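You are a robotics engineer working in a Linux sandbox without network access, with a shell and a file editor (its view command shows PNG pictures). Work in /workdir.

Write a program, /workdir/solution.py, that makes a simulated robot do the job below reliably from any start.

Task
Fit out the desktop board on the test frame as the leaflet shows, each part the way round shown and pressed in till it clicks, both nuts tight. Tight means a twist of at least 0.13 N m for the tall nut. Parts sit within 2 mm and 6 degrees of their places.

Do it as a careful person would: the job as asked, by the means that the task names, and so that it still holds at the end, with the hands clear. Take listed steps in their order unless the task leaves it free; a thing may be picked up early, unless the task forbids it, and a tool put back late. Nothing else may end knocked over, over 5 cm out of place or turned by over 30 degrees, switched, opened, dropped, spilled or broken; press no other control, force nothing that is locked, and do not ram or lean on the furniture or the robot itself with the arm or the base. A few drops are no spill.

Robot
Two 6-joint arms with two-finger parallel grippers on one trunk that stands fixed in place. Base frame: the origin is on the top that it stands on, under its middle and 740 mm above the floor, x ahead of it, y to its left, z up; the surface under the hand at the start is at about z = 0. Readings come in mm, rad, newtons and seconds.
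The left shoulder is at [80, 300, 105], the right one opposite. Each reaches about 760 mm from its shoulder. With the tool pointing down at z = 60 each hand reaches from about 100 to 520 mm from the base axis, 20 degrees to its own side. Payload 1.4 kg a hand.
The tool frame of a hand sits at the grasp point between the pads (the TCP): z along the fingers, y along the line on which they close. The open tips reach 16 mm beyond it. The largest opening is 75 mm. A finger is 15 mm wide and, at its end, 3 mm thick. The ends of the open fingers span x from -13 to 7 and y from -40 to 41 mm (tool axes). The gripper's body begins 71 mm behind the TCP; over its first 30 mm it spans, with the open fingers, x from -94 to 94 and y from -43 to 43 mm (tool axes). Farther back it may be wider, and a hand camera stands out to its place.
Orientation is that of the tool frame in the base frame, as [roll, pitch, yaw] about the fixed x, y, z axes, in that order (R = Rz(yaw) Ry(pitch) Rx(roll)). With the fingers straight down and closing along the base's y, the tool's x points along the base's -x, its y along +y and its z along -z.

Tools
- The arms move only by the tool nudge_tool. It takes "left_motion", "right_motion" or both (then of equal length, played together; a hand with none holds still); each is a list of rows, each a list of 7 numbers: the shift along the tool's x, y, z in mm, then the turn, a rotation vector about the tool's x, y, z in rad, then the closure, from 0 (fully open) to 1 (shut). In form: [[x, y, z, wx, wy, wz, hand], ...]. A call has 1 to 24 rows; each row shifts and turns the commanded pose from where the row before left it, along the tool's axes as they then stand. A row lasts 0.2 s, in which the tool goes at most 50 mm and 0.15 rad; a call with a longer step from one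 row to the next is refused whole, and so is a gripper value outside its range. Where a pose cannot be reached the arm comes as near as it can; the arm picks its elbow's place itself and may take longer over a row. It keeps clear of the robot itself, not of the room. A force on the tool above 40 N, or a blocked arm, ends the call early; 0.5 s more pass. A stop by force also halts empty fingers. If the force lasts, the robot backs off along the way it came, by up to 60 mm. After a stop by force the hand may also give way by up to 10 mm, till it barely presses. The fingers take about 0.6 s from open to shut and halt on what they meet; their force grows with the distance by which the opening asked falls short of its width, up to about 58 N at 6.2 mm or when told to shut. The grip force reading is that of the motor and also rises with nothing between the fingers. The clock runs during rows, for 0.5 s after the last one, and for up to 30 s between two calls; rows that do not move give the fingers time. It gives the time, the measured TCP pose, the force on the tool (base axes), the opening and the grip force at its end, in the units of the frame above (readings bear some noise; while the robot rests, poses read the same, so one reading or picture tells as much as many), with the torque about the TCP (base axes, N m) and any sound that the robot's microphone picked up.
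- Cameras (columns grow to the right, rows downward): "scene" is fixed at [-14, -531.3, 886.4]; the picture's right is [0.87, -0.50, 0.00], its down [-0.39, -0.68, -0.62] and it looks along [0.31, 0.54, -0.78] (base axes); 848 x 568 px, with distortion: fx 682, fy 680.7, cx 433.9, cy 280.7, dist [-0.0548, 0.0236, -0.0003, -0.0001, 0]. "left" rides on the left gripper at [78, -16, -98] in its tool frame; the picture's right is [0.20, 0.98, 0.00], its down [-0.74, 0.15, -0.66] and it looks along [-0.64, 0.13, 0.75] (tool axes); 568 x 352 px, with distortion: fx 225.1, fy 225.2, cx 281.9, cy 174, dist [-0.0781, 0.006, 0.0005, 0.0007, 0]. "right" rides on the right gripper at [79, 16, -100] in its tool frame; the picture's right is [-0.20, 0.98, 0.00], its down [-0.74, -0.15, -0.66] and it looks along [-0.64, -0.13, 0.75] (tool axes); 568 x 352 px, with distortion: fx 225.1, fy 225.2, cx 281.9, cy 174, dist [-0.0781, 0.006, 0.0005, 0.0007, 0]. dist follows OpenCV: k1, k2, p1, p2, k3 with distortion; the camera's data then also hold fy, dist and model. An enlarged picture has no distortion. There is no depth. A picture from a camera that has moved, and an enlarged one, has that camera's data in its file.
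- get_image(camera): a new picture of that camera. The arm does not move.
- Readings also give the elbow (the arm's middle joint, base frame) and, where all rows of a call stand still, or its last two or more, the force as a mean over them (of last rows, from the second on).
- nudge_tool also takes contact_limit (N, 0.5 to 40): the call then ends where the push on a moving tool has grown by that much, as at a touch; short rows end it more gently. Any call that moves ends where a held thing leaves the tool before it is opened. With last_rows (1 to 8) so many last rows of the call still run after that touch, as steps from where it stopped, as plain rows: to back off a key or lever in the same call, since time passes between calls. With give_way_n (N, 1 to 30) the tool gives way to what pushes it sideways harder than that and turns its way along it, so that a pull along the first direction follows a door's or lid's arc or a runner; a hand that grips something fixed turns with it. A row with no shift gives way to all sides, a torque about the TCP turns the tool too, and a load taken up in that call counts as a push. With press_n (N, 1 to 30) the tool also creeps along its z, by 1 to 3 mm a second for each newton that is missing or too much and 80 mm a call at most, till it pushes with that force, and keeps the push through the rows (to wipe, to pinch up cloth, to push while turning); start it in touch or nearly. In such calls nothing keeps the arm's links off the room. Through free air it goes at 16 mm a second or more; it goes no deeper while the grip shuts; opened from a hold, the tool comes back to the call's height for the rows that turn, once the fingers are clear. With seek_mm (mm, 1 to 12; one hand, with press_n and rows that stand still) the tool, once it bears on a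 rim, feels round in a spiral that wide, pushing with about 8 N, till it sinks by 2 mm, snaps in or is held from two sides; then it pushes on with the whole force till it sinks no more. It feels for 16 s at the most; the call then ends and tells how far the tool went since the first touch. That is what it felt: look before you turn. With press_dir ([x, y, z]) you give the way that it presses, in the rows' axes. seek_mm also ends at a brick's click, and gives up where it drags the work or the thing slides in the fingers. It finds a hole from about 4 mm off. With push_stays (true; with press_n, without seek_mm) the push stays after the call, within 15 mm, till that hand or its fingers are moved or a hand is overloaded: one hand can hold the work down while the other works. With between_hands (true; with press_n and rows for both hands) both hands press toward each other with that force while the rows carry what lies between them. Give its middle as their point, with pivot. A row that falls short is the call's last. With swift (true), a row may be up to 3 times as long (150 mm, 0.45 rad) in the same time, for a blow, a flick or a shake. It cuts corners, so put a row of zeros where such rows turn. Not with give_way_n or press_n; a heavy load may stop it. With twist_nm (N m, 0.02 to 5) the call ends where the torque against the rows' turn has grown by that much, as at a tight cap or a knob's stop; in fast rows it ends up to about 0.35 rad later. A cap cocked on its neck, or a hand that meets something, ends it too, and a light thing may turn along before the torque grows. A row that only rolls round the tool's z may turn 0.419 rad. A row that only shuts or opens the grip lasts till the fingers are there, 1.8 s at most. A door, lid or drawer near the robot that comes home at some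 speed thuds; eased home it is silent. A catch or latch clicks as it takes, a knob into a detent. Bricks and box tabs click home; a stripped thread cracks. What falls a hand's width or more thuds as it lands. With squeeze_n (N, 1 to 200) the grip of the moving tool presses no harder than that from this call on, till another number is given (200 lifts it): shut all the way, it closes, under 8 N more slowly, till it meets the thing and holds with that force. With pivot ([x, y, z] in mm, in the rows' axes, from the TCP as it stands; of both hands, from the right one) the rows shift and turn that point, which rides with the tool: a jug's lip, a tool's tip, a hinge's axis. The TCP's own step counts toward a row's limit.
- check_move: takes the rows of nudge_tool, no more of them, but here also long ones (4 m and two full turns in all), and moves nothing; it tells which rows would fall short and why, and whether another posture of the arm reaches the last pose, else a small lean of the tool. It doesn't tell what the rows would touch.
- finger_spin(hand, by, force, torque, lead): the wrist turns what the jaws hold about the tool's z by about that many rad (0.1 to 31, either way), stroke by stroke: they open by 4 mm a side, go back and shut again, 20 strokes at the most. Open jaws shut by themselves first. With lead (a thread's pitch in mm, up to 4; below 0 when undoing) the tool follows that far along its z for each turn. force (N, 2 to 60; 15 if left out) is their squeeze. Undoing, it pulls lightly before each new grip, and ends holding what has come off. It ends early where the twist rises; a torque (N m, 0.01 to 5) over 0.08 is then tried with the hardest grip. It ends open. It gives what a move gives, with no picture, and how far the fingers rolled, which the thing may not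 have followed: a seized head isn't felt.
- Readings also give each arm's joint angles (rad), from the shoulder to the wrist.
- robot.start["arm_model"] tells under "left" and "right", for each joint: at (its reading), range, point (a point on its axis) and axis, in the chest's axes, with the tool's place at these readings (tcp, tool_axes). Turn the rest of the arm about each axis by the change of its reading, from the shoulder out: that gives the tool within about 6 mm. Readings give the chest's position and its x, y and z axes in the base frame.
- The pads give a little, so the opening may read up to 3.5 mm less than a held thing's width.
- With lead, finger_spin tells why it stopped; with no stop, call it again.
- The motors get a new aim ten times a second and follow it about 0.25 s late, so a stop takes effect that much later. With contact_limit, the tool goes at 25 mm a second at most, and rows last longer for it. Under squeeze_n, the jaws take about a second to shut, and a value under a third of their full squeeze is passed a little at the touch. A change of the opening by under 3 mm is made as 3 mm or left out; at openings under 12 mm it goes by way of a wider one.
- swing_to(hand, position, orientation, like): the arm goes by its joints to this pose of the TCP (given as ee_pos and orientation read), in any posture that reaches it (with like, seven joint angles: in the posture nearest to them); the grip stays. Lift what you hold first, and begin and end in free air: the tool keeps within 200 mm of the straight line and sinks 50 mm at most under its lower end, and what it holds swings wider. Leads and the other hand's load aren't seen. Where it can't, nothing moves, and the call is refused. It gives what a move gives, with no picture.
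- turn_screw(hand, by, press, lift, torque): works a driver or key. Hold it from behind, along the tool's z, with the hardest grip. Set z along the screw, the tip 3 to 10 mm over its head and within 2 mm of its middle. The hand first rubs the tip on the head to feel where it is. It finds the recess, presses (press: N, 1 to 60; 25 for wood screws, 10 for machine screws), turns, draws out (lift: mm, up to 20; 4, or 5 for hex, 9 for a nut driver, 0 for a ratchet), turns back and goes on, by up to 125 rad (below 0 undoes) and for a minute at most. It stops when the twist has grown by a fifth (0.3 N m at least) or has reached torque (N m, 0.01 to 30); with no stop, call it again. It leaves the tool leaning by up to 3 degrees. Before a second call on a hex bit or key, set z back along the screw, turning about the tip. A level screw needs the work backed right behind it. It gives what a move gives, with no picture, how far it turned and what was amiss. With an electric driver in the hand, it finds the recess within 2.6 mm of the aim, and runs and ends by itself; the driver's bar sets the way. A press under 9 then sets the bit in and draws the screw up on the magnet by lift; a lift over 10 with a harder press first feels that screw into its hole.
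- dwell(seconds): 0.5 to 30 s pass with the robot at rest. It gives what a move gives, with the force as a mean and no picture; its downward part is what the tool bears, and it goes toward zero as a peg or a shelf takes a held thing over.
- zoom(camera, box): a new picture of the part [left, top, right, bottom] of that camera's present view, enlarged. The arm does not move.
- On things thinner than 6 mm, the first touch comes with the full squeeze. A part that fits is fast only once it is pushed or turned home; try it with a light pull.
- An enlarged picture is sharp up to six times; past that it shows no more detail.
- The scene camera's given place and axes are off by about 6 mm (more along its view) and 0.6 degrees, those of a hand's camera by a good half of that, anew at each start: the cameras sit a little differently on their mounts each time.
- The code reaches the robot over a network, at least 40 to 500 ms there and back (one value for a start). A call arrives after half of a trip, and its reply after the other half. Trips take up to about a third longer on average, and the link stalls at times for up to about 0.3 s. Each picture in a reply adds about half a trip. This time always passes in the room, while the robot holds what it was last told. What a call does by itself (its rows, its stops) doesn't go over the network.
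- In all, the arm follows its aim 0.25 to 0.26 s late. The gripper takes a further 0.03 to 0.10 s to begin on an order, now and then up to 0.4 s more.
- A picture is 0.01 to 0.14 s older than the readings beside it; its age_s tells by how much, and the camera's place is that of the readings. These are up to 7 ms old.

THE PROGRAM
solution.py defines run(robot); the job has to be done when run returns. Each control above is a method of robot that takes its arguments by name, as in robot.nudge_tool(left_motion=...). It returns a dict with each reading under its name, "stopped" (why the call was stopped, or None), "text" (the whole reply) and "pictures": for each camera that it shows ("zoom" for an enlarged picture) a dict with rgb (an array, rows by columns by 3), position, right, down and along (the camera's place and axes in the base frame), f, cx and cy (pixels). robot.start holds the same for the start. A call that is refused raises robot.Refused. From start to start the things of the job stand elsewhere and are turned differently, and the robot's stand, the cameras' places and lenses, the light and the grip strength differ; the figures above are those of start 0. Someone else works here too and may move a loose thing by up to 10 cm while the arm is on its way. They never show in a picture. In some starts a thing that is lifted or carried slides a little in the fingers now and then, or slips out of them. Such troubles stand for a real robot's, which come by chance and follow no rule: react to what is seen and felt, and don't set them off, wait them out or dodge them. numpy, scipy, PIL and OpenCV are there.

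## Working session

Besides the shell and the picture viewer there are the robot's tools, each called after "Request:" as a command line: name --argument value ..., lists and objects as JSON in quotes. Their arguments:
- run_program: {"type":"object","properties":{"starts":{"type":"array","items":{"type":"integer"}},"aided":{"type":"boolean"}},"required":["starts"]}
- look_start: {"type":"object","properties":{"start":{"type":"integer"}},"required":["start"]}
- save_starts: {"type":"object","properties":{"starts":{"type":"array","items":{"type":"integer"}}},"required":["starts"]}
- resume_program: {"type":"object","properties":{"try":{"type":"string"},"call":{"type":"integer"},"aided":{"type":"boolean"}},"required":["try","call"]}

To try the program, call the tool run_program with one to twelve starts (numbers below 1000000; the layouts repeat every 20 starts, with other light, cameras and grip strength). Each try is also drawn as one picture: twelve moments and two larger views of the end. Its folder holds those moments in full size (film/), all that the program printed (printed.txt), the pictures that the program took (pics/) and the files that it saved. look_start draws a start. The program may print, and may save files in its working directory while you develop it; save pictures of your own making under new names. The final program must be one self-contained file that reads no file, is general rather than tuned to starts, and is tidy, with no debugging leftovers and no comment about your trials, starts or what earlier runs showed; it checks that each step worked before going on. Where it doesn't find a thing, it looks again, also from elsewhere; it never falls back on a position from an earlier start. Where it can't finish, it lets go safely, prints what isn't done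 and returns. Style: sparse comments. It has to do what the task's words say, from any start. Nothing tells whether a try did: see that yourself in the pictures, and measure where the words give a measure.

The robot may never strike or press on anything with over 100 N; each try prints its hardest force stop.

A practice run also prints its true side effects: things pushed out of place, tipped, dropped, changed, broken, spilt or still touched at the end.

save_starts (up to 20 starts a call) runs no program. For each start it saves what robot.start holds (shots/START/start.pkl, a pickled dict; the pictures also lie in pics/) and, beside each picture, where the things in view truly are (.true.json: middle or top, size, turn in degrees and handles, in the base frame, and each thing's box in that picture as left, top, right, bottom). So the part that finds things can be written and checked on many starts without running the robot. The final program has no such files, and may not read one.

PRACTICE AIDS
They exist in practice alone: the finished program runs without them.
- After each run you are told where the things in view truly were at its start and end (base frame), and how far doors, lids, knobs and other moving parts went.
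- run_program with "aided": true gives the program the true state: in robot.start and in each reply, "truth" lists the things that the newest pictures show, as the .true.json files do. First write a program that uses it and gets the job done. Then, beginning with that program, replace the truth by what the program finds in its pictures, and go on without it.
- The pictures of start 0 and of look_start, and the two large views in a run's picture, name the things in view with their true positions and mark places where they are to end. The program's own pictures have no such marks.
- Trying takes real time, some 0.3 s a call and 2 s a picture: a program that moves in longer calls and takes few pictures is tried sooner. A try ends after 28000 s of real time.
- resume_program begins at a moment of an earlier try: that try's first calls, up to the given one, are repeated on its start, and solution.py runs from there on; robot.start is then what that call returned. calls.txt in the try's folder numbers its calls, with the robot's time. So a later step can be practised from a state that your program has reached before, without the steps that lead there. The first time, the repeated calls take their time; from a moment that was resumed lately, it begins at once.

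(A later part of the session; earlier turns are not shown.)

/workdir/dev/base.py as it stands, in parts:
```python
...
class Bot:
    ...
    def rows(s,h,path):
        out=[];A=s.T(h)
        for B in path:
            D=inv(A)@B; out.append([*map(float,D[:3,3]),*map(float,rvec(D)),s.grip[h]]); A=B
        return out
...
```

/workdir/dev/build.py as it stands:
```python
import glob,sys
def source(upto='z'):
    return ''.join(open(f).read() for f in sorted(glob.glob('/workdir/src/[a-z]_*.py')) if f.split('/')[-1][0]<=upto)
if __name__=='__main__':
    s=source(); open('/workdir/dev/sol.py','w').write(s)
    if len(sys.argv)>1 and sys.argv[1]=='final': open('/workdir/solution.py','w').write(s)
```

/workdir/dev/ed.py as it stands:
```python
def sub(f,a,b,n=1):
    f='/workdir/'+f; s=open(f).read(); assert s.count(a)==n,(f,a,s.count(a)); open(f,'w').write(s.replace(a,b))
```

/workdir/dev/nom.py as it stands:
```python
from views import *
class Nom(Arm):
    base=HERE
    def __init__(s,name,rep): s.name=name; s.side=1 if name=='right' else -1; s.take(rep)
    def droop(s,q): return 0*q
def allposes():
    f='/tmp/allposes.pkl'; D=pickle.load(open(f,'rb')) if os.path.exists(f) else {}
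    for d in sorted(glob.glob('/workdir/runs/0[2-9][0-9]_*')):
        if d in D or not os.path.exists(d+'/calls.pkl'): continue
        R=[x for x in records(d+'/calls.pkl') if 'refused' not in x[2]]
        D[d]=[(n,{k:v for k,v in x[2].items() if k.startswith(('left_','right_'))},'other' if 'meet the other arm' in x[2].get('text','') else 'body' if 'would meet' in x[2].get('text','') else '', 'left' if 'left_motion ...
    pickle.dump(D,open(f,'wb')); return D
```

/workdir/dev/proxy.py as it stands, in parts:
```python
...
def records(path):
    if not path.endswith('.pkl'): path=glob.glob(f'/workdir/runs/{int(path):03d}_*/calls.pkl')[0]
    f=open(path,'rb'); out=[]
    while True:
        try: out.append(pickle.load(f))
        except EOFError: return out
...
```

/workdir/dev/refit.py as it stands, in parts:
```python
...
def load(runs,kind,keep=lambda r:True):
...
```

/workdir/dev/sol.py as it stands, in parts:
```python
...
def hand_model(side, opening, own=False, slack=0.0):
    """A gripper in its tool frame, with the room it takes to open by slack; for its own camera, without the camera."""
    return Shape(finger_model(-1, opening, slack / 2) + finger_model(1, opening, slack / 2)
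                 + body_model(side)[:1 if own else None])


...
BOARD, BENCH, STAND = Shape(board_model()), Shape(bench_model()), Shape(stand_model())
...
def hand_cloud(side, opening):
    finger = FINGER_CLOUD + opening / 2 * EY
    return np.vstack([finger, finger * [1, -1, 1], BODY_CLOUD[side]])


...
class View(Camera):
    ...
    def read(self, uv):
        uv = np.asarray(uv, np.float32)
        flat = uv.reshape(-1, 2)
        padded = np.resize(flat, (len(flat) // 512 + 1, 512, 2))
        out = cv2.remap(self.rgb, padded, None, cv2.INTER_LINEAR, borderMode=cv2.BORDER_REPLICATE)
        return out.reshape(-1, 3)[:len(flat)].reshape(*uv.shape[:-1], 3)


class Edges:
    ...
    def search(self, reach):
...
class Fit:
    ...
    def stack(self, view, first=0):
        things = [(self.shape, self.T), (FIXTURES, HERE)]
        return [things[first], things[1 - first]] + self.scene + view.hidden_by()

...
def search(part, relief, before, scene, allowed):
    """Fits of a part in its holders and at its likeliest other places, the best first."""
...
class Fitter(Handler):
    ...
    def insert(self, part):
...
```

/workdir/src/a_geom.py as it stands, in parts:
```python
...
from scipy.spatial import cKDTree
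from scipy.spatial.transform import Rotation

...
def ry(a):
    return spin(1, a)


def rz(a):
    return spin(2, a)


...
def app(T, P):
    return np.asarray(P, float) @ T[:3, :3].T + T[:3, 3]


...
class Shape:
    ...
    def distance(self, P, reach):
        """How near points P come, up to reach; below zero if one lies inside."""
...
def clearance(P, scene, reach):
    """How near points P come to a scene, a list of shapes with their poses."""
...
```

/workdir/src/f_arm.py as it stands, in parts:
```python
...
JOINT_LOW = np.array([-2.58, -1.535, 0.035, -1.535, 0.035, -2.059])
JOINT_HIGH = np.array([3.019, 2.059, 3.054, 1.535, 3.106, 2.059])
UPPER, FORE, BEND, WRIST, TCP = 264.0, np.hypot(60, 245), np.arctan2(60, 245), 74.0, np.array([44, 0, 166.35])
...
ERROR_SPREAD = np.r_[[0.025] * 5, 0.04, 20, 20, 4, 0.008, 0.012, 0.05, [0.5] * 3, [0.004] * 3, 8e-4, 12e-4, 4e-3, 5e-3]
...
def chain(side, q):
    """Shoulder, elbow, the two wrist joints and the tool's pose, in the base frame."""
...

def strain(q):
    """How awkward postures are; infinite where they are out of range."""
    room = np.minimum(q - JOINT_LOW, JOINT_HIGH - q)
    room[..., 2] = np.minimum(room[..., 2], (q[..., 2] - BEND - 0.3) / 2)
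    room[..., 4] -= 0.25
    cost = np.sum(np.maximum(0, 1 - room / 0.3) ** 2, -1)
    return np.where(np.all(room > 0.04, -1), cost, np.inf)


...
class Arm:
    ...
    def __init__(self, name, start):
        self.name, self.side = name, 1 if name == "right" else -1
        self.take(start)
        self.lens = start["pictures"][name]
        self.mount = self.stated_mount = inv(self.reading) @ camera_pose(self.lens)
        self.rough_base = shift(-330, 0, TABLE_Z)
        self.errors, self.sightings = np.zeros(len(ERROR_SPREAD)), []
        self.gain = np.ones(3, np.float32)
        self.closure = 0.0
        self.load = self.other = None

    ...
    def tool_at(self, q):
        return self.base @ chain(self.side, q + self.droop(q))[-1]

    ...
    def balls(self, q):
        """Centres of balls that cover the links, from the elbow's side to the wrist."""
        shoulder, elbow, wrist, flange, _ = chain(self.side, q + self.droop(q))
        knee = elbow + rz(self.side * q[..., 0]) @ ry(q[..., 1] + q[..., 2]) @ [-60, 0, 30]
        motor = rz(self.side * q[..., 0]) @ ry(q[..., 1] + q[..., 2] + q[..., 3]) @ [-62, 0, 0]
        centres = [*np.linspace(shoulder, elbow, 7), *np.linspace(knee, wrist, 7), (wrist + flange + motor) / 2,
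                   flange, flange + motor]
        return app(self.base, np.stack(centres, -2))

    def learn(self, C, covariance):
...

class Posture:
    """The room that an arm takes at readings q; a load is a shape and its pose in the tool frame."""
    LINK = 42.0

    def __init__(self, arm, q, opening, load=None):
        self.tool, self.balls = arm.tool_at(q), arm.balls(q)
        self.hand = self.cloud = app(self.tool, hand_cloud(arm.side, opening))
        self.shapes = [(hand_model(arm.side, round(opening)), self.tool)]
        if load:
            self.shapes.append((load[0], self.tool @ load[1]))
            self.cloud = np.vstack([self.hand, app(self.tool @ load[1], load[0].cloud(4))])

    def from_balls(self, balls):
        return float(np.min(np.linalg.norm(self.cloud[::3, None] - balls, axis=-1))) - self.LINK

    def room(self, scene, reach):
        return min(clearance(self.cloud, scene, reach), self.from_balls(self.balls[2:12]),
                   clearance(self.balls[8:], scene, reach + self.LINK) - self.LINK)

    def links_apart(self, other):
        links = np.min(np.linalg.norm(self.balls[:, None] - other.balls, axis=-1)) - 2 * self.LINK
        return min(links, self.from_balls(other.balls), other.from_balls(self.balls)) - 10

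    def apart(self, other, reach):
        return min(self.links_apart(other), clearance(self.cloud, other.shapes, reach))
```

```bash
cd /workdir; python3 dev/lg.py 024_start9 960 990 | cut -c1-190; python3 - <<'E'
import sys; sys.path.insert(0,'/workdir/dev')
from views import *
R=records('/workdir/runs/024_start9/calls.pkl')
for n in 978,979,980,981,982:
    rep=R[n][2]; print(n,R[n][0],list(R[n][1])[:1],len(list(R[n][1].values())[0]),rep.get('left_joint angles'),rep.get('right_joint angles'),rep.get('left_elbow'),rep.get('right_elbow'),[l[:150] for l in rep['text'].split('\n') if 'reach' in l])
R=records('/workdir/runs/024_start7/calls.pkl')
for n in 717,718,719,720:
    rep=R[n][2]; print(n,R[n][0],len(list(R[n][1].values())[0]),rep.get('right_joint angles'))
E
python3 dev/lg.py 024_start7 700 745 | cut -c1-190
```

```text
961 e0.71 c0.7 | r jaws 11.5 G50 | l jaws 17.1 | e0.66 c0.5
966 plan beeper -0.7 ['r tip(0 0 12) z(0.0 -0.0 -1.0) w12']
966 -- hover beeper
969 e0.69 a0.00 c0.55 seat(2.7 2.0 34.0 -1.1 -1.7 -1.3)
972 e0.88 a0.79 c0.57 seat(1.6 2.3 33.0 -1.3 -2.5 -1.4)
975 e0.69 a0.76 c0.56 seat(-2.0 -4.0 8.9 -0.5 0.8 0.6)
978 e0.68 a0.77 c0.53 seat(-1.1 -1.3 8.5 2.8 4.2 0.8)
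979 ## beeper: an arm is in the way
979 -- withdraw  | e0.61 c0.4
981 plan beeper -0.3 ['r tip(-0 0 13) z(-0.0 0.0 -1.0) w12']
981 -- hover beeper
982 l 15 tip (-19.5 546.9 221.5) F (-4 -2 -4) open 17.1  {'the right forearm leant on something, up to 7 N': ''}
984 e0.69 a0.00 c0.43 seat(-1.2 -1.2 32.4 0.3 -2.0 43.8)
989 e0.82 a0.78 c0.53 seat(-0.7 -2.0 29.9 -1.0 -4.5 43.2)
978 zoom ['camera'] 5 None None None None []
979 nudge_tool ['right_motion'] 9 [1.213, 0.197, 0.0, 1.497, 0.709, 2.391, -0.412] [0.468, 0.721, 0.0, 1.049, 1.36, 1.534, 0.974] [84.9, 233.2, 364.1] [233.0, -212.1, 303.1] ['right hand out of reach, approached as far as the arm can: row 2 (row 2: the arm would meet the other arm; short by 5.0 mm and 0.052 rad)']
980 nudge_tool ['right_motion'] 6 [1.213, 0.204, 0.0, 1.491, 0.712, 2.396, -0.412] [0.466, 0.74, 0.0, 0.89, 1.491, 1.534, 0.974] [86.1, 231.2, 364.3] [237.0, -210.9, 300.0] []
981 zoom ['camera'] 5 None None None None []
982 nudge_tool ['left_motion'] 15 [-0.449, 0.044, 0.0, 1.248, 1.449, 1.578, 0.005] [0.466, 0.74, 0.0, 0.888, 1.489, 1.534, 0.974] [87.8, 314.0, 369.1] [237.0, -210.9, 300.0] []
717 zoom 4 None
718 nudge_tool 24 [0.771, -0.812, 0.0, 1.491, 1.309, 0.681, -0.67]
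719 nudge_tool 21 [0.77, -0.819, 0.0, 1.492, 1.309, 0.66, -0.679]
720 zoom 4 None

701 e0.73 a0.87 c0.68 seat(0.5 -1.0 -0.4 0.5 0.1 0.2)
701 ## ok fan 1.2 -0.1 0.5 k1 | ## > memory stick
706 inspect memory stick e0.83 c0.63 t0.83 at (14.6 250.8 -21.7) z (0.02 -0.00 1.00)
706 plan memory stick 0.6 ['l tip(0 -2 16) z(0.0 -0.3 -1.0) w6.6']
706 -- grasp memory stick | l jaws 22.3 | e0.80 a0.92 c0.5 | e0.80 a0.91 c0.5 | l jaws 5.9 G54 | e0.68 c0.5
715 plan memory stick -0.7 ['l tip(0 -3 17) z(0.0 -0.3 -1.0) w6.6']
715 -- hover memory stick | e0.76 c0.6 | e0.77 a0.87 c0.6
724 e0.80 a0.86 c0.62 seat(2.1 -1.1 20.7 -0.4 -1.3 0.2)
727 e0.79 a0.86 c0.62 seat(-0.3 1.5 18.0 0.6 0.2 0.3)
730 e0.80 a0.87 c0.61 seat(-0.0 0.2 18.4 0.0 0.6 0.1)
731 l 13 P6} tip (-45.8 -25.8 23.6) F (1 -2 5) open 5.9 G55  
733 e0.75 a0.86 c0.61 seat(0.3 -0.7 6.0 -0.8 0.3 0.2)
734 l 8 P14} tip (-45.7 -25.6 22.4) F (1 -2 14) open 5.9 G54  
735 l 6 P1} tip (-46.4 -26.1 22.9) F (-5 7 4) open 5.9 G54  
735 -- let_go memory stick | l jaws 22.9
739 e0.62 a0.85 c0.65 seat(3.0 -0.6 4.9 -0.9 -4.0 0.6)
739 ## memory stick: the memory stick is not in its socket
739 -- withdraw  | r jaws 10.1 | -- stands memory stick
```

```bash
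cd /workdir; cat src/e_find.py
```

```text
# ---------------------------------------------------------------- finding parts

def alike(rgb, colour):
    """How well pixels pass for a colour, from 0 to 1."""
    d = np.log(rgb + 0.08) - np.log(np.asarray(colour, np.float32) + 0.08)
    light = (d[..., 0] + d[..., 1] + d[..., 2]) / 3
    tint = d[..., 0] ** 2 + d[..., 1] ** 2 + d[..., 2] ** 2 - 3 * light ** 2
    vivid = np.ptp(colour, axis=-1)
    return 1 / (1 + light ** 2 / 0.2 + tint / (0.02 + 0.35 * vivid ** 2)) ** 1.5


def spread_of(T, move, lift, lean, turn):
    """The spread of a pose, along and about level and upright axes."""
    return np.kron(np.eye(2), T[:3, :3].T) * [move, move, lift, lean, lean, turn]


class Fit:
    """A shape's pose T, fitted to views together with their own poses.

    With anchor, the views are also laid on the fixtures. A held shape moves with the camera of the stand rider.
    Blur makes small things seem bigger or smaller, so each stand may misjudge the shape's distance.
    """

    def __init__(self, shape, T, spread, views, scene, blur, anchor=False, rider=None, finest=0.25):
        self.shape, self.views, self.scene = shape, views, scene
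        stands = {view.stand: view for view in views}
        centre = shift(shape.centre)
        rays = np.array([app(inv(view.rough) @ T, shape.centre) for view in views]) * 0.5 / shape.radius
        depths = [6 + 6 * len(stands) + list(stands).index(view.stand) for view in views]

        def poses(x):
            moves = {stand: view.rough @ step(view.doubt @ x[6 * k + 6:6 * k + 12]) @ inv(view.rough)
                     for k, (stand, view) in enumerate(stands.items())}
            part = moves.get(rider, HERE) @ T @ centre @ step(spread @ x[:6]) @ inv(centre)
            return part, [moves[view.stand] @ view.rough for view in views]

        def relative(x):
            part, cameras = poses(x)
            back = inv(np.array(cameras))
            return np.concatenate([pose(UP, rays * x[depths, None]) @ back @ part, back][:1 + anchor])

        def settle(x):
            self.T, self.cameras = poses(x)
            for view, C in zip(views, self.cameras):
                view.C = C

        x = np.zeros(6 + 7 * len(stands))
        for b in stages(blur, finest):
            settle(x)
            edges = [Edges(view, self.stack(view), 4, 400) for view in views]
            if anchor:
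                edges += [Edges(view, self.stack(view, 1), 6, 400) for view in views]
            x, covariance = solve([e.search(2.5 * b * e.scale) for e in edges], relative, x, [b, b, 0.8 * b, 0.6 * b])
        settle(x)
        matches = [e.match(M) for e, M in zip(edges, relative(x))]
        self.edges, self.anchored = share(matches[:len(views)]), share(matches[len(views):])
        self.spread = spread @ np.linalg.cholesky(covariance[:6, :6])
        self.colours = self.colour_share()
        self.quality = self.edges * self.colours ** 0.5

    def stack(self, view, first=0):
        things = [(self.shape, self.T), (FIXTURES, HERE)]
        return [things[first], things[1 - first]] + self.scene + view.hidden_by()

    def colour_share(self):
        """How much better the shape's colours explain the pictures than what is behind it, patch by patch."""
        scores, tints = [], []
        for view in self.views:
            corners = np.clip(view.project(app(self.T, self.shape.V)), 0, view.size - 1)
            uv = np.stack(np.meshgrid(*np.linspace(corners.min(0), corners.max(0), 44).T), -1).reshape(-1, 2)
            _, which, colour, normal = view.cast(uv, self.stack(view))
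            shown = (which == 0) & view.inside(uv, 2)
            rgb, behind = view.read(uv[shown]), view.cast(uv[shown], self.stack(view)[1:])[2]
            own, other = alike(rgb, colour[shown]), np.nan_to_num(alike(rgb, behind))
            scores.append(1.3 * own / (own + 0.3 + other * (1 - alike(behind, colour[shown]) ** 2).clip(0, 1)))
            tints.append(np.round((colour / shading(normal))[shown] @ [100, 1e4, 1e6]))
        _, patch, sizes = np.unique(np.concatenate(tints), return_inverse=True, return_counts=True)
        weights = (np.minimum(sizes / 8, 1) * sizes ** -0.6)[patch]
        return float(np.nan_to_num(np.concatenate(scores), nan=0.5) @ weights / (weights.sum() + 1e-9))


class Relief:
    """Maps of edges and colours at a stack of heights over the bench, from views taken from above."""
    CELL, LAYER, BINS = 2.0, 3.0, 6
    PALETTE = np.array([GREEN, ORANGE, WHITE, STEEL, BLACK, RED, YELLOW, GOLD, BLUE], np.float32)

    def __init__(self, views, low, high):
        self.P = plane(low, high, self.CELL, 0).astype(np.float32)
        self.P[..., 2] = cv2.GaussianBlur(ground(self.P[..., 0], self.P[..., 1]), (0, 0), 6)
        self.views, self.layers = views, {}
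        self.sources = [self.source(view) for view in views]

    @staticmethod
    def source(view):
        """The picture, smoothed to the maps' grain, and how much each pixel counts."""
        uv = np.stack(np.meshgrid(*(np.arange(0, n, 8.0) for n in view.size)), -1)
        rays = np.insert((uv - view.c) / view.f, 2, 1, -1) @ view.C[:3, :3].T
        steep = np.clip(-rays[..., 2] / np.linalg.norm(rays, axis=-1), 0, 1)
        clear = (view.cast(uv.reshape(-1, 2), view.hidden_by())[1] < 0).reshape(steep.shape)
        clear = cv2.erode(clear.astype(np.uint8), np.ones((3, 3)), borderValue=0)
        weight = cv2.resize((clear * steep ** 6).astype(np.float32), view.rgb.shape[1::-1])
        return np.dstack([cv2.GaussianBlur(view.rgb, (0, 0), 0.5 * view.f / (view.C[2, 3] - MAT_Z)), weight])

    def layer(self, k):
        if k not in self.layers:
            total = np.zeros((self.BINS + len(self.PALETTE), *self.P.shape[:2]), np.float32)
            weights = np.full(self.P.shape[:2], 0.02, np.float32)
            for view, source in zip(self.views, self.sources):
                uv = view.project(self.P + k * self.LAYER * EZ).astype(np.float32)
                flat = cv2.remap(source, uv, None, cv2.INTER_LINEAR)
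                j, i, m, n = cv2.boundingRect(np.uint8(flat[..., 3] > 0.02))
                if min(m, n) > 3:
                    window = np.s_[..., i:i + n, j:j + m]
                    rgb, weight = flat[i:i + n, j:j + m, :3], flat[window[1:] + (3,)]
                    total[window] += weight * np.array(self.edge_maps(rgb) + self.colour_maps(rgb))
                    weights[window] += weight
            self.layers[k] = np.uint8(255 * total / weights)
        return self.layers[k]

    def colour_maps(self, rgb):
        other = 0.3 + alike(rgb, PINK) + 0.5 * alike(rgb, MAT)
        return [1.3 * own / (own + other) for own in (alike(rgb, colour) for colour in self.PALETTE)]

    def edge_maps(self, rgb):
        sharp = np.log(rgb + 0.15)
        sharp -= 0.8 * cv2.GaussianBlur(sharp, (0, 0), 2)
        gx, gy = (cv2.Sobel(sharp, -1, 1 - k, k, scale=0.25) for k in (1, 0))
        xx, xy, yy = (np.einsum("ijc,ijc->ij", a, b) for a, b in ((gx, gx), (gx, gy), (gy, gy)))
        total = xx + yy + 1e-9
        strength = total / (total + 0.04)
        return [strength * ((xx * c * c + 2 * xy * c * s + yy * s * s) / total) ** 3
                for c, s in rz(np.arange(self.BINS) * PI / self.BINS)[:, :2, 0].astype(np.float32)]

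    def pattern(self, shape, T):
        """What a lying shape shows from above: edge points with their directions, and points with their colours."""
        size, P, tints = 4 * shape.radius + 60, [], []
        uv = plane((0, 0), (size, size), 2 + shape.radius / 6, 0)[..., :2].reshape(-1, 2)
        for lean in rx(0.45), rx(-0.45), ry(0.45), ry(-0.45), UP:
            camera = Camera(pose(lean) @ pose(DOWN, (0, 0, 2000)), 4000, (size, size))
            depth, which, colour, normal = camera.cast(uv, [(shape, T)])
            P.append(app(camera.C, np.insert((uv - camera.c) / camera.f, 2, 1, 1) * depth[:, None])[which == 0])
            tints.append(np.linalg.norm((colour / shading(normal))[which == 0, None] - self.PALETTE, axis=-1).argmin(1))
        P, tints, edges = np.vstack(P), np.concatenate(tints), Edges(camera, [(shape, T)], 3 + shape.radius / 6)
        patches = [np.flatnonzero(tints == k) for k in np.unique(tints)]
        i = np.concatenate([i[np.linspace(0, len(i) - 1, int(1.3 * len(i) ** 0.4)).astype(int)] for i in patches])
        j = np.searchsorted(np.cumsum(edges.weight), np.linspace(0, 0.999, 70) * edges.weight.sum())
        X, n = app(T, edges.X[j]), edges.n[j] @ camera.C[:3, :2].T
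        around = np.vstack([X + 5 * n, X - 5 * n])
        around = around[cKDTree(P[:, :2]).query(around[:, :2])[0] > 4][::2]
        nearest = tints[cKDTree(P).query(around)[1]]
        return X, np.arctan2(n[:, 1], n[:, 0]), P[i], tints[i] + self.BINS, around, nearest + self.BINS

    def mean(self, P, channels):
        """The mean of the maps at points P, for each place of their origin."""
        total = np.zeros(self.P.shape[:2], np.uint16)
        rows, columns = total.shape
        for (i, j, k), channel in zip(np.rint(P / [self.CELL, self.CELL, self.LAYER]).astype(int), channels):
            if abs(i) < rows and abs(j) < columns:
                total[max(-i, 0):rows - max(i, 0), max(-j, 0):columns - max(j, 0)] += self.layer(
                    max(k, 0))[channel, max(i, 0):rows - max(-i, 0), max(j, 0):columns - max(-j, 0)]
        return total / np.float32(255 * len(P))

    def free(self, scene):
        """Where no thing of a scene lies."""
        taken = np.zeros(self.P.shape[:2], np.uint8)
        for shape, T in scene:
            V = np.int32(np.rint((app(T, shape.V) - self.P[0, 0])[:, 1::-1] / self.CELL))
            for v0, v1, *_ in shape.spans:
                cv2.fillConvexPoly(taken, cv2.convexHull(V[v0:v1]), 1)
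        return taken == 0

    def guesses(self, part, allowed, count, before=None):
        """The likeliest poses of a part whose middle lies where allowed, and that an earlier relief did not show."""
        found, shape = [], part.shape
        for rest in part.rests + part.tumbles * bool(before):
            T = pose(rest, -rest @ shape.centre)
            T[2, 3] -= app(T, shape.V)[:, 2].min()
            X, directions, P, tints, around, nearest = self.pattern(shape, T)
            span = 2 * PI / (part.turns if abs(rest[2, 2]) > 0.99 else 1)
            n = int(span * np.max(np.linalg.norm(X[:, :2], axis=1)) / 4.5) + 1
            for yaw in np.arange(n) * span / n:
                bins = np.rint((directions + yaw) * self.BINS / PI).astype(int) % self.BINS
                now, *then = (r.mean(X @ rz(-yaw), bins)
                              * (r.mean(P @ rz(-yaw), tints) - 0.6 * r.mean(around @ rz(-yaw), nearest)).clip(0)
                              for r in (self, before) if r)
                score = (now - sum(then)) * allowed
                for _ in range(3):
                    _, best, _, (j, i) = cv2.minMaxLoc(score)
                    found.append((best, pose(rz(yaw), self.P[i, j]) @ T))
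                    cv2.circle(score, (j, i), 8, 0, -1)
        kept = []
        for best, T in sorted(found, key=lambda f: -f[0]):
            near = [gap(T @ shift(shape.centre), K @ shift(shape.centre)) for _, K in kept]
            near = [turn for distance, turn in near if distance < 12]
            if len(kept) < count and len(near) < 4 and min(near, default=PI) > 0.6:
                kept.append((best, T))
        return [T for _, T in kept]


def best_views(views, shape, T, scene, count):
    """The views that show a thing best."""
    P, rated = app(T, shape.cloud(shape.radius / 2)), []
    for view in views:
        Q = app(inv(view.C), P)
        uv = view.pixels(Q)
        shown = np.mean(view.inside(uv, 4) & (view.cast(uv, scene + view.hidden_by())[0] > Q[:, 2] - 4))
        if shown > 0.15:
            rated.append((shown * view.f * (view.C[2, 3] - T[2, 3]) / norm(Q.mean(0)) ** 2, view))
    return [view for _, view in sorted(rated, key=lambda r: -r[0])[:count]]


def try_pose(shape, T, views, scene, blur=2.5, finest=0.7):
    """A fit from a rough pose, marked down where it floats or sinks into something."""
    fit = Fit(shape, T, spread_of(T, blur + 1, blur + 1, 0.25, 0.2), views, scene, blur, finest=finest)
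    room = clearance(app(fit.T, shape.cloud(4)), scene + [(FIXTURES, HERE)], 20)
    grounded = np.interp(room, [-9, -5, 4, 10], [0.4, 1, 1, 0.5])
    fit.quality, fit.trust = grounded * fit.quality, grounded * fit.edges * min(1, 2 * fit.colours)
    return fit


def search(part, relief, before, scene, allowed):
    """Fits of a part in its holders and at its likeliest other places, the best first."""
    allowed = allowed * relief.free(scene[1:]) * np.where(relief.free([(HOLDERS, HERE)]), 1, 0.7).astype(np.float32)
    guesses = [pose(rz(turn), holder) for holder in part.holders for turn in (0, PI)[:1 + part.turns % 2]]
    guesses = [T for T in guesses if clearance(app(T, part.shape.centre)[None], scene[1:], 1) > 0]
    for earlier in (None, before) if before else (None,):
        guesses += relief.guesses(part, allowed, 12 if part.shape.radius < 30 else 6, earlier)
    fits = [try_pose(part.shape, T, views, scene) for T in guesses
            if (views := best_views(relief.views, part.shape, T, scene, 3))]
    return sorted(fits, key=lambda fit: -fit.quality)
```

```bash
cd /workdir; for s in 2 3 5 6 7 8 9 11 16 19; do echo "== $s"; awk '/> memory/{f=1} /> power/{f=0} f' runs/024_start$s/log.txt | python3 -c "
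import sys,re
out=''
for l in sys.stdin:
    if '> memory' in l: out+='\n'
    if '-- shove' in l: out+=' ||'
    m=re.search(r\"press_n': (\d+)\} tip \(\S+ (\S+) (\S+)\) F \(\S+ \S+ (\S+)\)\",l)
    if m and int(m[1])>6: out+=f' P{m[1]}'+(f'@{float(m[2])+24:.0f}' if m[1]=='14' else '')
    if 'passed its limit' in l: out+=' LIM'
    if 'snap' in l: out+=' SNAP'+('' if m else '(rows)')
    m=re.search(r'seat\(\S+ \S+ (\S+) (\S+)',l)
    if m: last=f' z{m[1]}/{m[2]}'
    if '-- let_go' in l: flag=1
    if m and globals().get('flag'): out+=last; flag=0
print(out[1:])
"; done
```

```text
== 2
 P14@-4 z5.9/-0.6 || P14@-56 P22 P30 z5.5/-0.5 || P14@54 P22 P30 z2.4/1.0 || P14@-55 P22 P30 z2.8/1.6 || P14@52 SNAP z-0.4/1.1
 P14@-2 z5.4/-0.1 || P14@-56 P22 P30 z5.3/0.8 || P14@52 P22 P30 z2.7/1.5 || P14@-55 P22 P30 z4.9/0.5 || P14@52 P22 P30 z1.2/-0.2 || P14@-55 SNAP z0.5/0.8 || P14@52 P22 z-1.8/1.3
== 3
 P14@-0 z4.5/0.4 || P14@-52 P22 P30 z2.0/1.2 || P14@56 SNAP z1.7/-0.3
 P14@2 z-5.2/-4.1 P14@4 z4.3/0.2 || P14@-52 P22 P30 z2.0/1.4 || P14@55 SNAP z0.2/-0.7
== 5
 P14@1 z4.8/0.2 || P14@-56 P22 P30 z4.6/1.2 || P14@55 P22 P30 z3.0/-2.7 || P14@-53 SNAP z0.8/-0.0
 P14@2 z1.4/-0.9 || P14@-54 SNAP z0.4/1.4 || P14@54 P22 z1.1/-0.7
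== 6
 P14@-3 z4.8/-0.4 || P14@-54 P22 P30 z1.9/2.4 || P14@53 SNAP z-1.9/1.6
 P14@-1 z4.9/-0.6 || P14@-54 P22 P30 z1.1/2.2 || P14@52 SNAP z-2.1/1.6
== 7
 P14@-2 z4.9/-0.9 || P14@-55 P22 P30 z2.3/2.3 || P14@53 SNAP z-1.2/1.5
 P14@-2 z6.1/0.0 || P14@-55 P22 P30 z4.9/-0.2 || P14@54 P22 P30 z3.3/0.3 || P14@-53 P22 P30 LIM z1.4/2.7 || P14@54 SNAP z-2.0/1.7
== 8
 P14@-3 z4.3/-0.5 || P14@-55 SNAP z1.0/0.9 || P14@52 P22 z-0.2/0.9
 P14@-1 z2.4/-1.4 || P14@-54 SNAP z0.6/0.2
== 9
 P14@-2 z5.6/-0.5 || P14@-55 P22 P30 z6.0/-0.6 || P14@51 P22 P30 z4.5/-0.6 || P14@-53 P22 P30 LIM z3.8/0.7 || P14@52 P22 P30 z0.2/-0.4 || P14@-54 SNAP z-1.0/0.4
 P14@-4 z5.3/-0.1 || P14@-53 P22 P30 z1.6/3.0 || P14@53 SNAP z-2.1/1.9
== 11
 P14@-1 z5.4/-0.5 || P14@-55 P22 P30 z4.6/0.6 || P14@52 P22 P30 z3.1/0.7 || P14@-53 P22 P30 z3.7/0.9 || P14@52 P22 P30 LIM z0.5/-0.7 || P14@-53 SNAP z-0.3/0.6
 P14@-2 z2.7/-0.6 || P14@-54 SNAP z0.8/1.6 || P14@50 P22 z-0.2/0.6
== 16
 P14@-1 z5.7/-0.9 || P14@-55 P22 P30 z4.5/0.8 || P14@53 P22 P30 z0.9/-0.5 || P14@-53 SNAP z-0.0/0.4
 P14@-2 z5.2/-1.0 || P14@-56 P22 P30 z4.3/0.9 || P14@52 P22 P30 z-0.8/0.3 || P14@-53 SNAP z-0.3/0.3
== 19
 P14@1 z4.9/0.1 || P14@-55 P22 P30 z4.5/0.8 || P14@55 P22 P30 SNAP z2.4/-2.0 || P14@-55 P22 z0.7/-0.3
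 P14@3 z5.2/-0.3 || P14@-55 P22 P30 z2.1/2.3 || P14@55 SNAP z-1.7/1.8
```

```bash
cd /workdir; cat dev/ed.py; cat > /tmp/e1.py <<'E'
import sys; sys.path.insert(0,'/workdir/dev')
from ed import sub
F='src/f_arm.py'
sub(F,'''def strain(q):
    """How awkward postures are; infinite where they are out of range."""
    room = np.minimum(q - JOINT_LOW, JOINT_HIGH - q)
    room[..., 2] = np.minimum(room[..., 2], (q[..., 2] - BEND - 0.3) / 2)
    room[..., 4] -= 0.25
    cost = np.sum(np.maximum(0, 1 - room / 0.3) ** 2, -1)
    return np.where(np.all(room > 0.04, -1), cost, np.inf)
''','''def link_balls(side, q):
    """Centres of balls that cover the links from the shoulder to the wrist, in the base frame."""
    shoulder, elbow, wrist, flange, _ = chain(side, q)
    knee = elbow + rz(side * q[..., 0]) @ ry(q[..., 1] + q[..., 2]) @ [-60, 0, 30]
    motor = rz(side * q[..., 0]) @ ry(q[..., 1] + q[..., 2] + q[..., 3]) @ [-62, 0, 0]
    return np.stack([*np.linspace(shoulder, elbow, 7), *np.linspace(knee, wrist, 7), (wrist + flange + motor) / 2,
                     flange, flange + motor], -2)


def leeway(q):
    """How far the joints are from their ends, and the arm from being stretched or from folding over its shoulder."""
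    room, pitch = np.minimum(q - JOINT_LOW, JOINT_HIGH - q), np.cumsum(q[..., 1:4], -1) - [0, BEND, 0]
    room[..., 0] = np.minimum(room[..., 0], np.sin(pitch) @ [UPPER, FORE, WRIST] / 150)
    room[..., 2] = np.minimum(room[..., 2], (q[..., 2] - BEND - 0.3) / 2)
    room[..., 4] -= 0.25
    return room
''')
sub(F,'''        self.errors, self.sightings = np.zeros(len(ERROR_SPREAD)), []
''','''        self.errors, self.sightings, self.shunned = np.zeros(len(ERROR_SPREAD)), [], []
''')
sub(F,'''        """Centres of balls that cover the links, from the elbow's side to the wrist."""
        shoulder, elbow, wrist, flange, _ = chain(self.side, q + self.droop(q))
        knee = elbow + rz(self.side * q[..., 0]) @ ry(q[..., 1] + q[..., 2]) @ [-60, 0, 30]
        motor = rz(self.side * q[..., 0]) @ ry(q[..., 1] + q[..., 2] + q[..., 3]) @ [-62, 0, 0]
        centres = [*np.linspace(shoulder, elbow, 7), *np.linspace(knee, wrist, 7), (wrist + flange + motor) / 2,
                   flange, flange + motor]
        return app(self.base, np.stack(centres, -2))
''','''        return app(self.base, link_balls(self.side, q + self.droop(q)))

    def strain(self, q, margin=0.04):
        """How awkward postures are, or how like those that gave trouble; infinite where they are out of range."""
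        room = leeway(q)
        cost = np.sum(np.maximum(0, 1 - room / 0.3) ** 2 + 4 * np.maximum(0, 1 - room / 0.15) ** 2, -1)
        cost += sum(1.5 * np.exp(-np.sum((q - other) ** 2, -1) / 0.4) for other in self.shunned)
        return np.where(np.all(room > margin, -1), cost, np.inf)
''')
s=open(F).read(); i=s.index('class Posture:')
open(F,'w').write(s[:i]+'''class Posture:
    """The room that an arm takes at readings q; a load is a shape and its pose in the tool frame.

    The robot keeps clear of itself by its readings, so the arm is also followed as it is read.
    """
    LINK = 42.0
    RADII = LINK + np.repeat([0, 30, 0], [6, 4, 7])

    def __init__(self, arm, q, opening, load=None):
        self.tool, self.balls = arm.tool_at(q), arm.balls(q)
        self.shapes, cloud = [(hand_model(arm.side, round(opening)), self.tool)], hand_cloud(arm.side, opening)
        if load:
            self.shapes.append((load[0], self.tool @ load[1]))
            cloud = np.vstack([cloud, app(load[1], load[0].cloud(4))])
        self.cloud = app(self.tool, cloud)
        self.true = self.cloud[::3], self.balls
        self.as_read = app(chain(arm.side, q)[-1], cloud[::3]), link_balls(arm.side, q)

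    def room(self, scene, reach):
        cloud, balls = self.as_read
        own = min(cdist(cloud, balls[:12]).min() - self.LINK - 7, STAND.distance(cloud, reach))
        return min(own, clearance(self.cloud, scene, reach), clearance(self.balls[8:], scene, reach + self.LINK) - self.LINK)

    def links_apart(self, other):
        return min(min(np.min(cdist(balls, others) - self.RADII - self.RADII[:, None] + 15),
                       np.min(cdist(cloud, others) - self.RADII), np.min(cdist(points, balls) - self.RADII))
                   for (cloud, balls), (points, others) in ((self.true, other.true), (self.as_read, other.as_read))) - 10

    def apart(self, other, reach):
        return min(self.links_apart(other), clearance(self.cloud, other.shapes, reach))
''')
sub('src/a_geom.py','from scipy.spatial.transform','from scipy.spatial.distance import cdist\nfrom scipy.spatial.transform')
E
python3 /tmp/e1.py && python3 dev/build.py && cat > /tmp/t5.py <<'E'
import sys; sys.path.insert(0,'/workdir/dev')
from nom import *
D=allposes(); rows=[]
for d,L in D.items():
    for n,rep,ev,mover in L:
        a={s:Nom(s,rep) for s in('left','right')}
        if not ev and n%3: continue
        P={s:Posture(a[s],a[s].q,a[s].opening) for s in a}; p=P[mover]; o=P['left' if mover=='right' else 'right']
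        c,b=p.as_read; c2,b2=o.as_read; R=Posture.RADII
        rows.append((d[-10:],n,ev,cdist(c,b[:12]).min()-49,STAND.distance(c,50),np.min(cdist(b,b2)-R-R[:,None])-10,min(np.min(cdist(c,b2)-R),np.min(cdist(c2,b)-R))-10,leeway(a[mover].q)[0]))
for r in rows:
    if r[2]: print(r[0],r[1],r[2],*['%.0f'%x for x in r[3:7]])
A=np.array([r[3:] for r in rows if not r[2]]); print(len(A)); print(np.round(np.percentile(A,[0,0.1,0.5,1,2,5],axis=0),2))
E
python3 /tmp/t5.py
```

```text
def sub(f,a,b,n=1):
    f='/workdir/'+f; s=open(f).read(); assert s.count(a)==n,(f,a,s.count(a)); open(f,'w').write(s.replace(a,b))
022_start0 452 other 78 42 -4 4
022_start0 461 other 87 50 -5 5
022_start0 464 other 87 50 -4 5
022_start0 467 other 87 50 -5 5
022_start0 470 other 87 50 -4 5
022_start0 473 other 87 50 -5 5
022_start0 476 other 87 50 -5 5
022_start0 664 other 82 50 77 -10
022_start0 959 other 104 50 -42 9
022_start1 226 other 89 50 -5 10
022_start1 241 body 101 50 -6 9
022_start1 262 body 101 50 -6 7
022_start1 1340 body 100 50 65 -5
022_start4 780 other 74 50 86 -7
022_start4 783 other 74 50 86 -7
022_start4 786 other 74 50 86 -7
022_start4 789 other 74 50 86 -7
022_start4 792 other 74 50 86 -7
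022_start4 795 other 74 50 86 -7
022_start4 798 other 74 50 86 -7
022_start4 801 other 74 50 86 -7
022_start4 981 body 96 50 72 -4
022_start4 1011 body 97 50 73 -4
022_start4 1036 body 95 50 71 -5
022_start4 1056 body 96 50 72 -4
022_start4 1083 body 96 50 74 -3
022_start4 1128 body 95 50 72 -4
022_start4 1153 body 96 50 75 -3
022_start4 1180 body 96 50 73 -4
022_start4 1205 body 96 50 74 -3
022_start4 1230 body 97 50 73 -4
022_start4 1255 body 95 50 71 -4
022_start4 1282 body 97 50 78 -1
022_start4 1292 other 96 50 74 -3
022_start4 1332 body 97 50 77 -1
022_start4 1404 other 94 50 69 -5
022_start4 1409 other 94 50 69 -5
022_start4 1424 body 97 50 73 -4
022_start4 1429 body 97 50 73 -5
022_start4 1430 body 98 50 73 -5
022_start4 1431 body 98 50 73 -5
022_start4 1432 body 98 50 73 -5
24_start16 343 body 14 20 463 589
24_start19 64 other 94 31 -17 29
24_start19 65 other 94 31 -17 29
24_start19 233 other 79 50 -9 49
24_start19 236 other 92 50 -10 49
24_start19 241 other 78 50 -17 33
24_start19 244 other 91 50 -17 34
24_start19 249 other 81 50 -15 44
24_start19 273 other 95 50 -17 39
24_start19 278 other 80 50 -20 41
24_start19 281 other 92 50 -20 41
24_start19 1316 body -2 17 256 339
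24_start19 1319 body -3 16 258 340
24_start19 1322 body -4 16 257 339
024_start3 272 body 1 15 266 181
024_start3 273 body 1 14 267 181
024_start3 556 body -1 5 371 458
024_start3 564 body -3 21 329 382
024_start9 970 other 85 50 -2 -13
024_start9 979 other 92 50 -1 -12
3187
[[ -1.1   -5.73 -28.3   -7.06  -0.13]
 [ -0.33  10.2  -18.81  -4.31   0.24]
 [ 15.87  18.19 -10.15  -2.02   0.44]
 [ 23.3   25.61  14.63   4.53   0.54]
 [ 37.7   34.81  33.63  21.5    0.68]
 [ 61.87  49.93  67.96  38.63   0.92]]
```

```bash
cd /workdir; sed -i 's/ - self.RADII\[:, None\] + 15),/ - self.RADII[:, None]),/' src/f_arm.py; cat > /tmp/t6.py <<'E'
import sys; sys.path.insert(0,'/workdir/dev')
from nom import *
D=allposes()
for d,L in D.items():
    for n,rep,ev,mover in L:
        a=Nom(mover,rep); p=Posture(a,a.q,a.opening); c,b=p.as_read; M=cdist(c,b[:12]); i,j=np.unravel_index(M.argmin(),M.shape)
        sd=STAND.distance(c,50)
        if (M.min()-49<20 or sd<20) and '024' in d:
            T=chain(a.side,a.q)[-1]
            k=np.argmin([STAND.distance(x[None],50) for x in c])
            print(d[-8:],n,ev or '-','own %.0f'%(M.min()-49),'ball',j,'pt',np.round(app(inv(T),c[i])),'stand %.0f'%sd,np.round(c[k]),np.round(app(inv(T),c[k])),'r %.0f'%(leeway(a.q)[0]*150))
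R=records('/workdir/runs/024_start16/calls.pkl'); print([l for l in R[343][2]['text'].split('\n') if 'reach' in l])
E
python3 /tmp/t6.py | cut -c1-150 | awk 'NR%2==0 || /body/' | head -50
```

```text
_start11 402 - own 11 ball 1 pt [ 105.  -32. -115.] stand 26 [131. 317. 141.] [ 105.  -32. -115.] r 194
_start16 160 - own 18 ball 1 pt [ 105.   -0. -103.] stand 33 [ 16. 244. 168.] [105. -11. -91.] r 150
_start16 163 - own 3 ball 1 pt [ 73. -32. -91.] stand 16 [114. 232.  36.] [  3. -14.  16.] r 147
_start16 167 - own 10 ball 0 pt [ 14. -47. -86.] stand 8 [106. 220.  19.] [-15. -16.   5.] r 153
_start16 169 - own 11 ball 0 pt [ 73. -32. -91.] stand 11 [109. 203.  31.] [-29. -15. -11.] r 153
_start16 191 - own 116 ball 11 pt [ -66.   22. -121.] stand 14 [ 53.  39. 296.] [  84.    0. -127.] r 198
_start16 343 body own 14 ball 0 pt [-40.  47. -72.] stand 20 [118. 381.  39.] [-35. -10. -18.] r 152
_start16 347 - own 27 ball 1 pt [ 84.   0. -91.] stand 19 [ 77. 236. 153.] [ 84.   0. -91.] r 69
_start16 350 - own 17 ball 0 pt [  6. -40. -50.] stand 23 [ 87. 364. 143.] [ 73. -32. -91.] r 141
_start16 354 - own -0 ball 0 pt [ 73. -32. -91.] stand 14 [ 84. 355. 114.] [ 73. -32. -91.] r 137
_start16 356 - own 2 ball 0 pt [ 73. -32. -91.] stand 17 [ 85. 357. 112.] [ 73. -32. -91.] r 137
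_start16 946 - own 110 ball 0 pt [ 14. -47. -86.] stand 15 [ 19. -55. 156.] [ 84.  32. -91.] r 171
_start16 954 - own 93 ball 11 pt [ -13.    0. -145.] stand 16 [ 72.  69. 106.] [105. -11. -91.] r 257
_start19 107 - own 97 ball 11 pt [ -97.   -0. -112.] stand 18 [ 72.  -6. 192.] [-87.  49. -50.] r 211
_start19 109 - own 98 ball 11 pt [ -97.    0. -112.] stand 18 [ 73.  -4. 199.] [-87.  42. -50.] r 212
_start19 834 - own 16 ball 0 pt [ 105.   32. -103.] stand 36 [ 131. -255.  115.] [ 105.   32. -103.] r 169
_start19 933 - own 10 ball 0 pt [ 105.   32. -103.] stand 31 [ 127. -262.  116.] [ 105.   32. -103.] r 164
_start19 958 - own 12 ball 0 pt [ 105.   32. -103.] stand 34 [ 130. -260.  112.] [ 105.   32. -103.] r 167
_start19 1133 - own 10 ball 0 pt [ 105.   32. -103.] stand 31 [ 127. -261.  116.] [ 105.   32. -103.] r 164
_start19 1316 body own -2 ball 1 pt [ 105.    0. -115.] stand 17 [ 103. -249.  111.] [105.  11. -91.] r 197
_start19 1317 - own -0 ball 1 pt [ 105.    0. -115.] stand 18 [ 104. -248.  139.] [105.  11. -91.] r 198
_start19 1319 body own -3 ball 1 pt [ 105.   -0. -115.] stand 16 [ 104. -251.  132.] [105.  11. -91.] r 195
_start19 1320 - own -1 ball 1 pt [ 105.   32. -103.] stand 18 [  85. -241.  149.] [ 105.   32. -103.] r 195
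_start19 1322 body own -4 ball 1 pt [ 105.    0. -115.] stand 16 [ 106. -252.  134.] [105.  11. -91.] r 196
_start19 1323 - own -0 ball 1 pt [ 105.   32. -103.] stand 19 [  88. -241.  150.] [ 105.   32. -103.] r 197
_start19 1326 - own -1 ball 0 pt [ 105.   11. -127.] stand 19 [ 110. -251.   83.] [105.  11. -91.] r 200
_start19 1328 - own 4 ball 0 pt [105.  11. -91.] stand 24 [  87. -235.   91.] [105.  11. -91.] r 209
4_start3 169 - own 16 ball 0 pt [  6.  52. -67.] stand 19 [114. 341. 152.] [ 14.  47. -86.] r 90
4_start3 272 body own 1 ball 0 pt [  84.   32. -127.] stand 15 [  92. -248.  118.] [  84.   32. -127.] r 46
4_start3 273 body own 1 ball 0 pt [  84.   32. -127.] stand 14 [  92. -248.  118.] [  84.   32. -127.] r 46
4_start3 435 - own 12 ball 0 pt [ 84. -32. -91.] stand 14 [108. 341. 144.] [ 84. -32. -91.] r 143
4_start3 556 body own -1 ball 0 pt [-27.  47. -73.] stand 5 [111. 290. 134.] [  0.  47. -86.] r 71
4_start3 557 - own -1 ball 0 pt [-27.  47. -72.] stand 6 [108. 319. 137.] [-27.  47. -72.] r 70
4_start3 564 body own -3 ball 2 pt [ 105.  -32. -115.] stand 21 [108. 289. 156.] [ 73. -32. -91.] r 134
4_start3 568 - own 19 ball 0 pt [ 14.  47. -86.] stand 34 [ 94. 227. 117.] [  75.    6. -115.] r 59
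4_start3 1200 - own 125 ball 11 pt [ -18.  -11. -145.] stand 5 [ 58.   5. 237.] [ 105.  -11. -127.] r 143
4_start5 476 - own 18 ball 0 pt [  84.    0. -127.] stand 24 [ 94. 238. 123.] [  84.    0. -127.] r 94
4_start5 1178 - own 89 ball 11 pt [ -18.   11. -145.] stand 17 [ 72.  -2. 200.] [ 105.  -11. -127.] r 286
4_start5 1181 - own 97 ball 11 pt [ -18.  -11. -145.] stand 19 [ 98.  22. 109.] [-85. -24. -52.] r 262
4_start5 1185 - own 102 ball 11 pt [ -18.  -11. -145.] stand 4 [90. 11. 88.] [-95. -15. -60.] r 263
4_start5 1187 - own 98 ball 11 pt [ -18.  -11. -145.] stand 16 [103. -10. 106.] [-87.   9. -50.] r 263
4_start6 1156 - own 29 ball 0 pt [  62.   -6. -122.] stand 14 [ 105. -222.   36.] [ 105.    0. -115.] r 93
4_start6 1159 - own 35 ball 0 pt [  62.   -6. -122.] stand 17 [ 115. -226.   31.] [ 105.    0. -115.] r 101
4_start7 177 - own 68 ball 3 pt [ 105.   32. -103.] stand 14 [ 57. -31. 264.] [-95.  47. -86.] r 195
4_start8 746 - own 14 ball 0 pt [ 14.  47. -86.] stand 26 [  92. -365.  142.] [  73.   32. -115.] r 128
4_start8 749 - own 16 ball 0 pt [ 14.  47. -86.] stand 28 [  95. -366.  129.] [  73.   32. -115.] r 131
4_start8 765 - own 114 ball 11 pt [ -66.  -22. -121.] stand 10 [ 65.  -2. 158.] [ 105.   11. -127.] r 198
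4_start9 333 - own 104 ball 11 pt [ -97.    0. -112.] stand -6 [ 43. -15. 177.] [ 105.   11. -127.] r 126
["left hand out of reach, approached as far as the arm can: row 4 (row 4: the arm would meet the robot's body; short by 3.0 mm and 0.0 rad)"]
```

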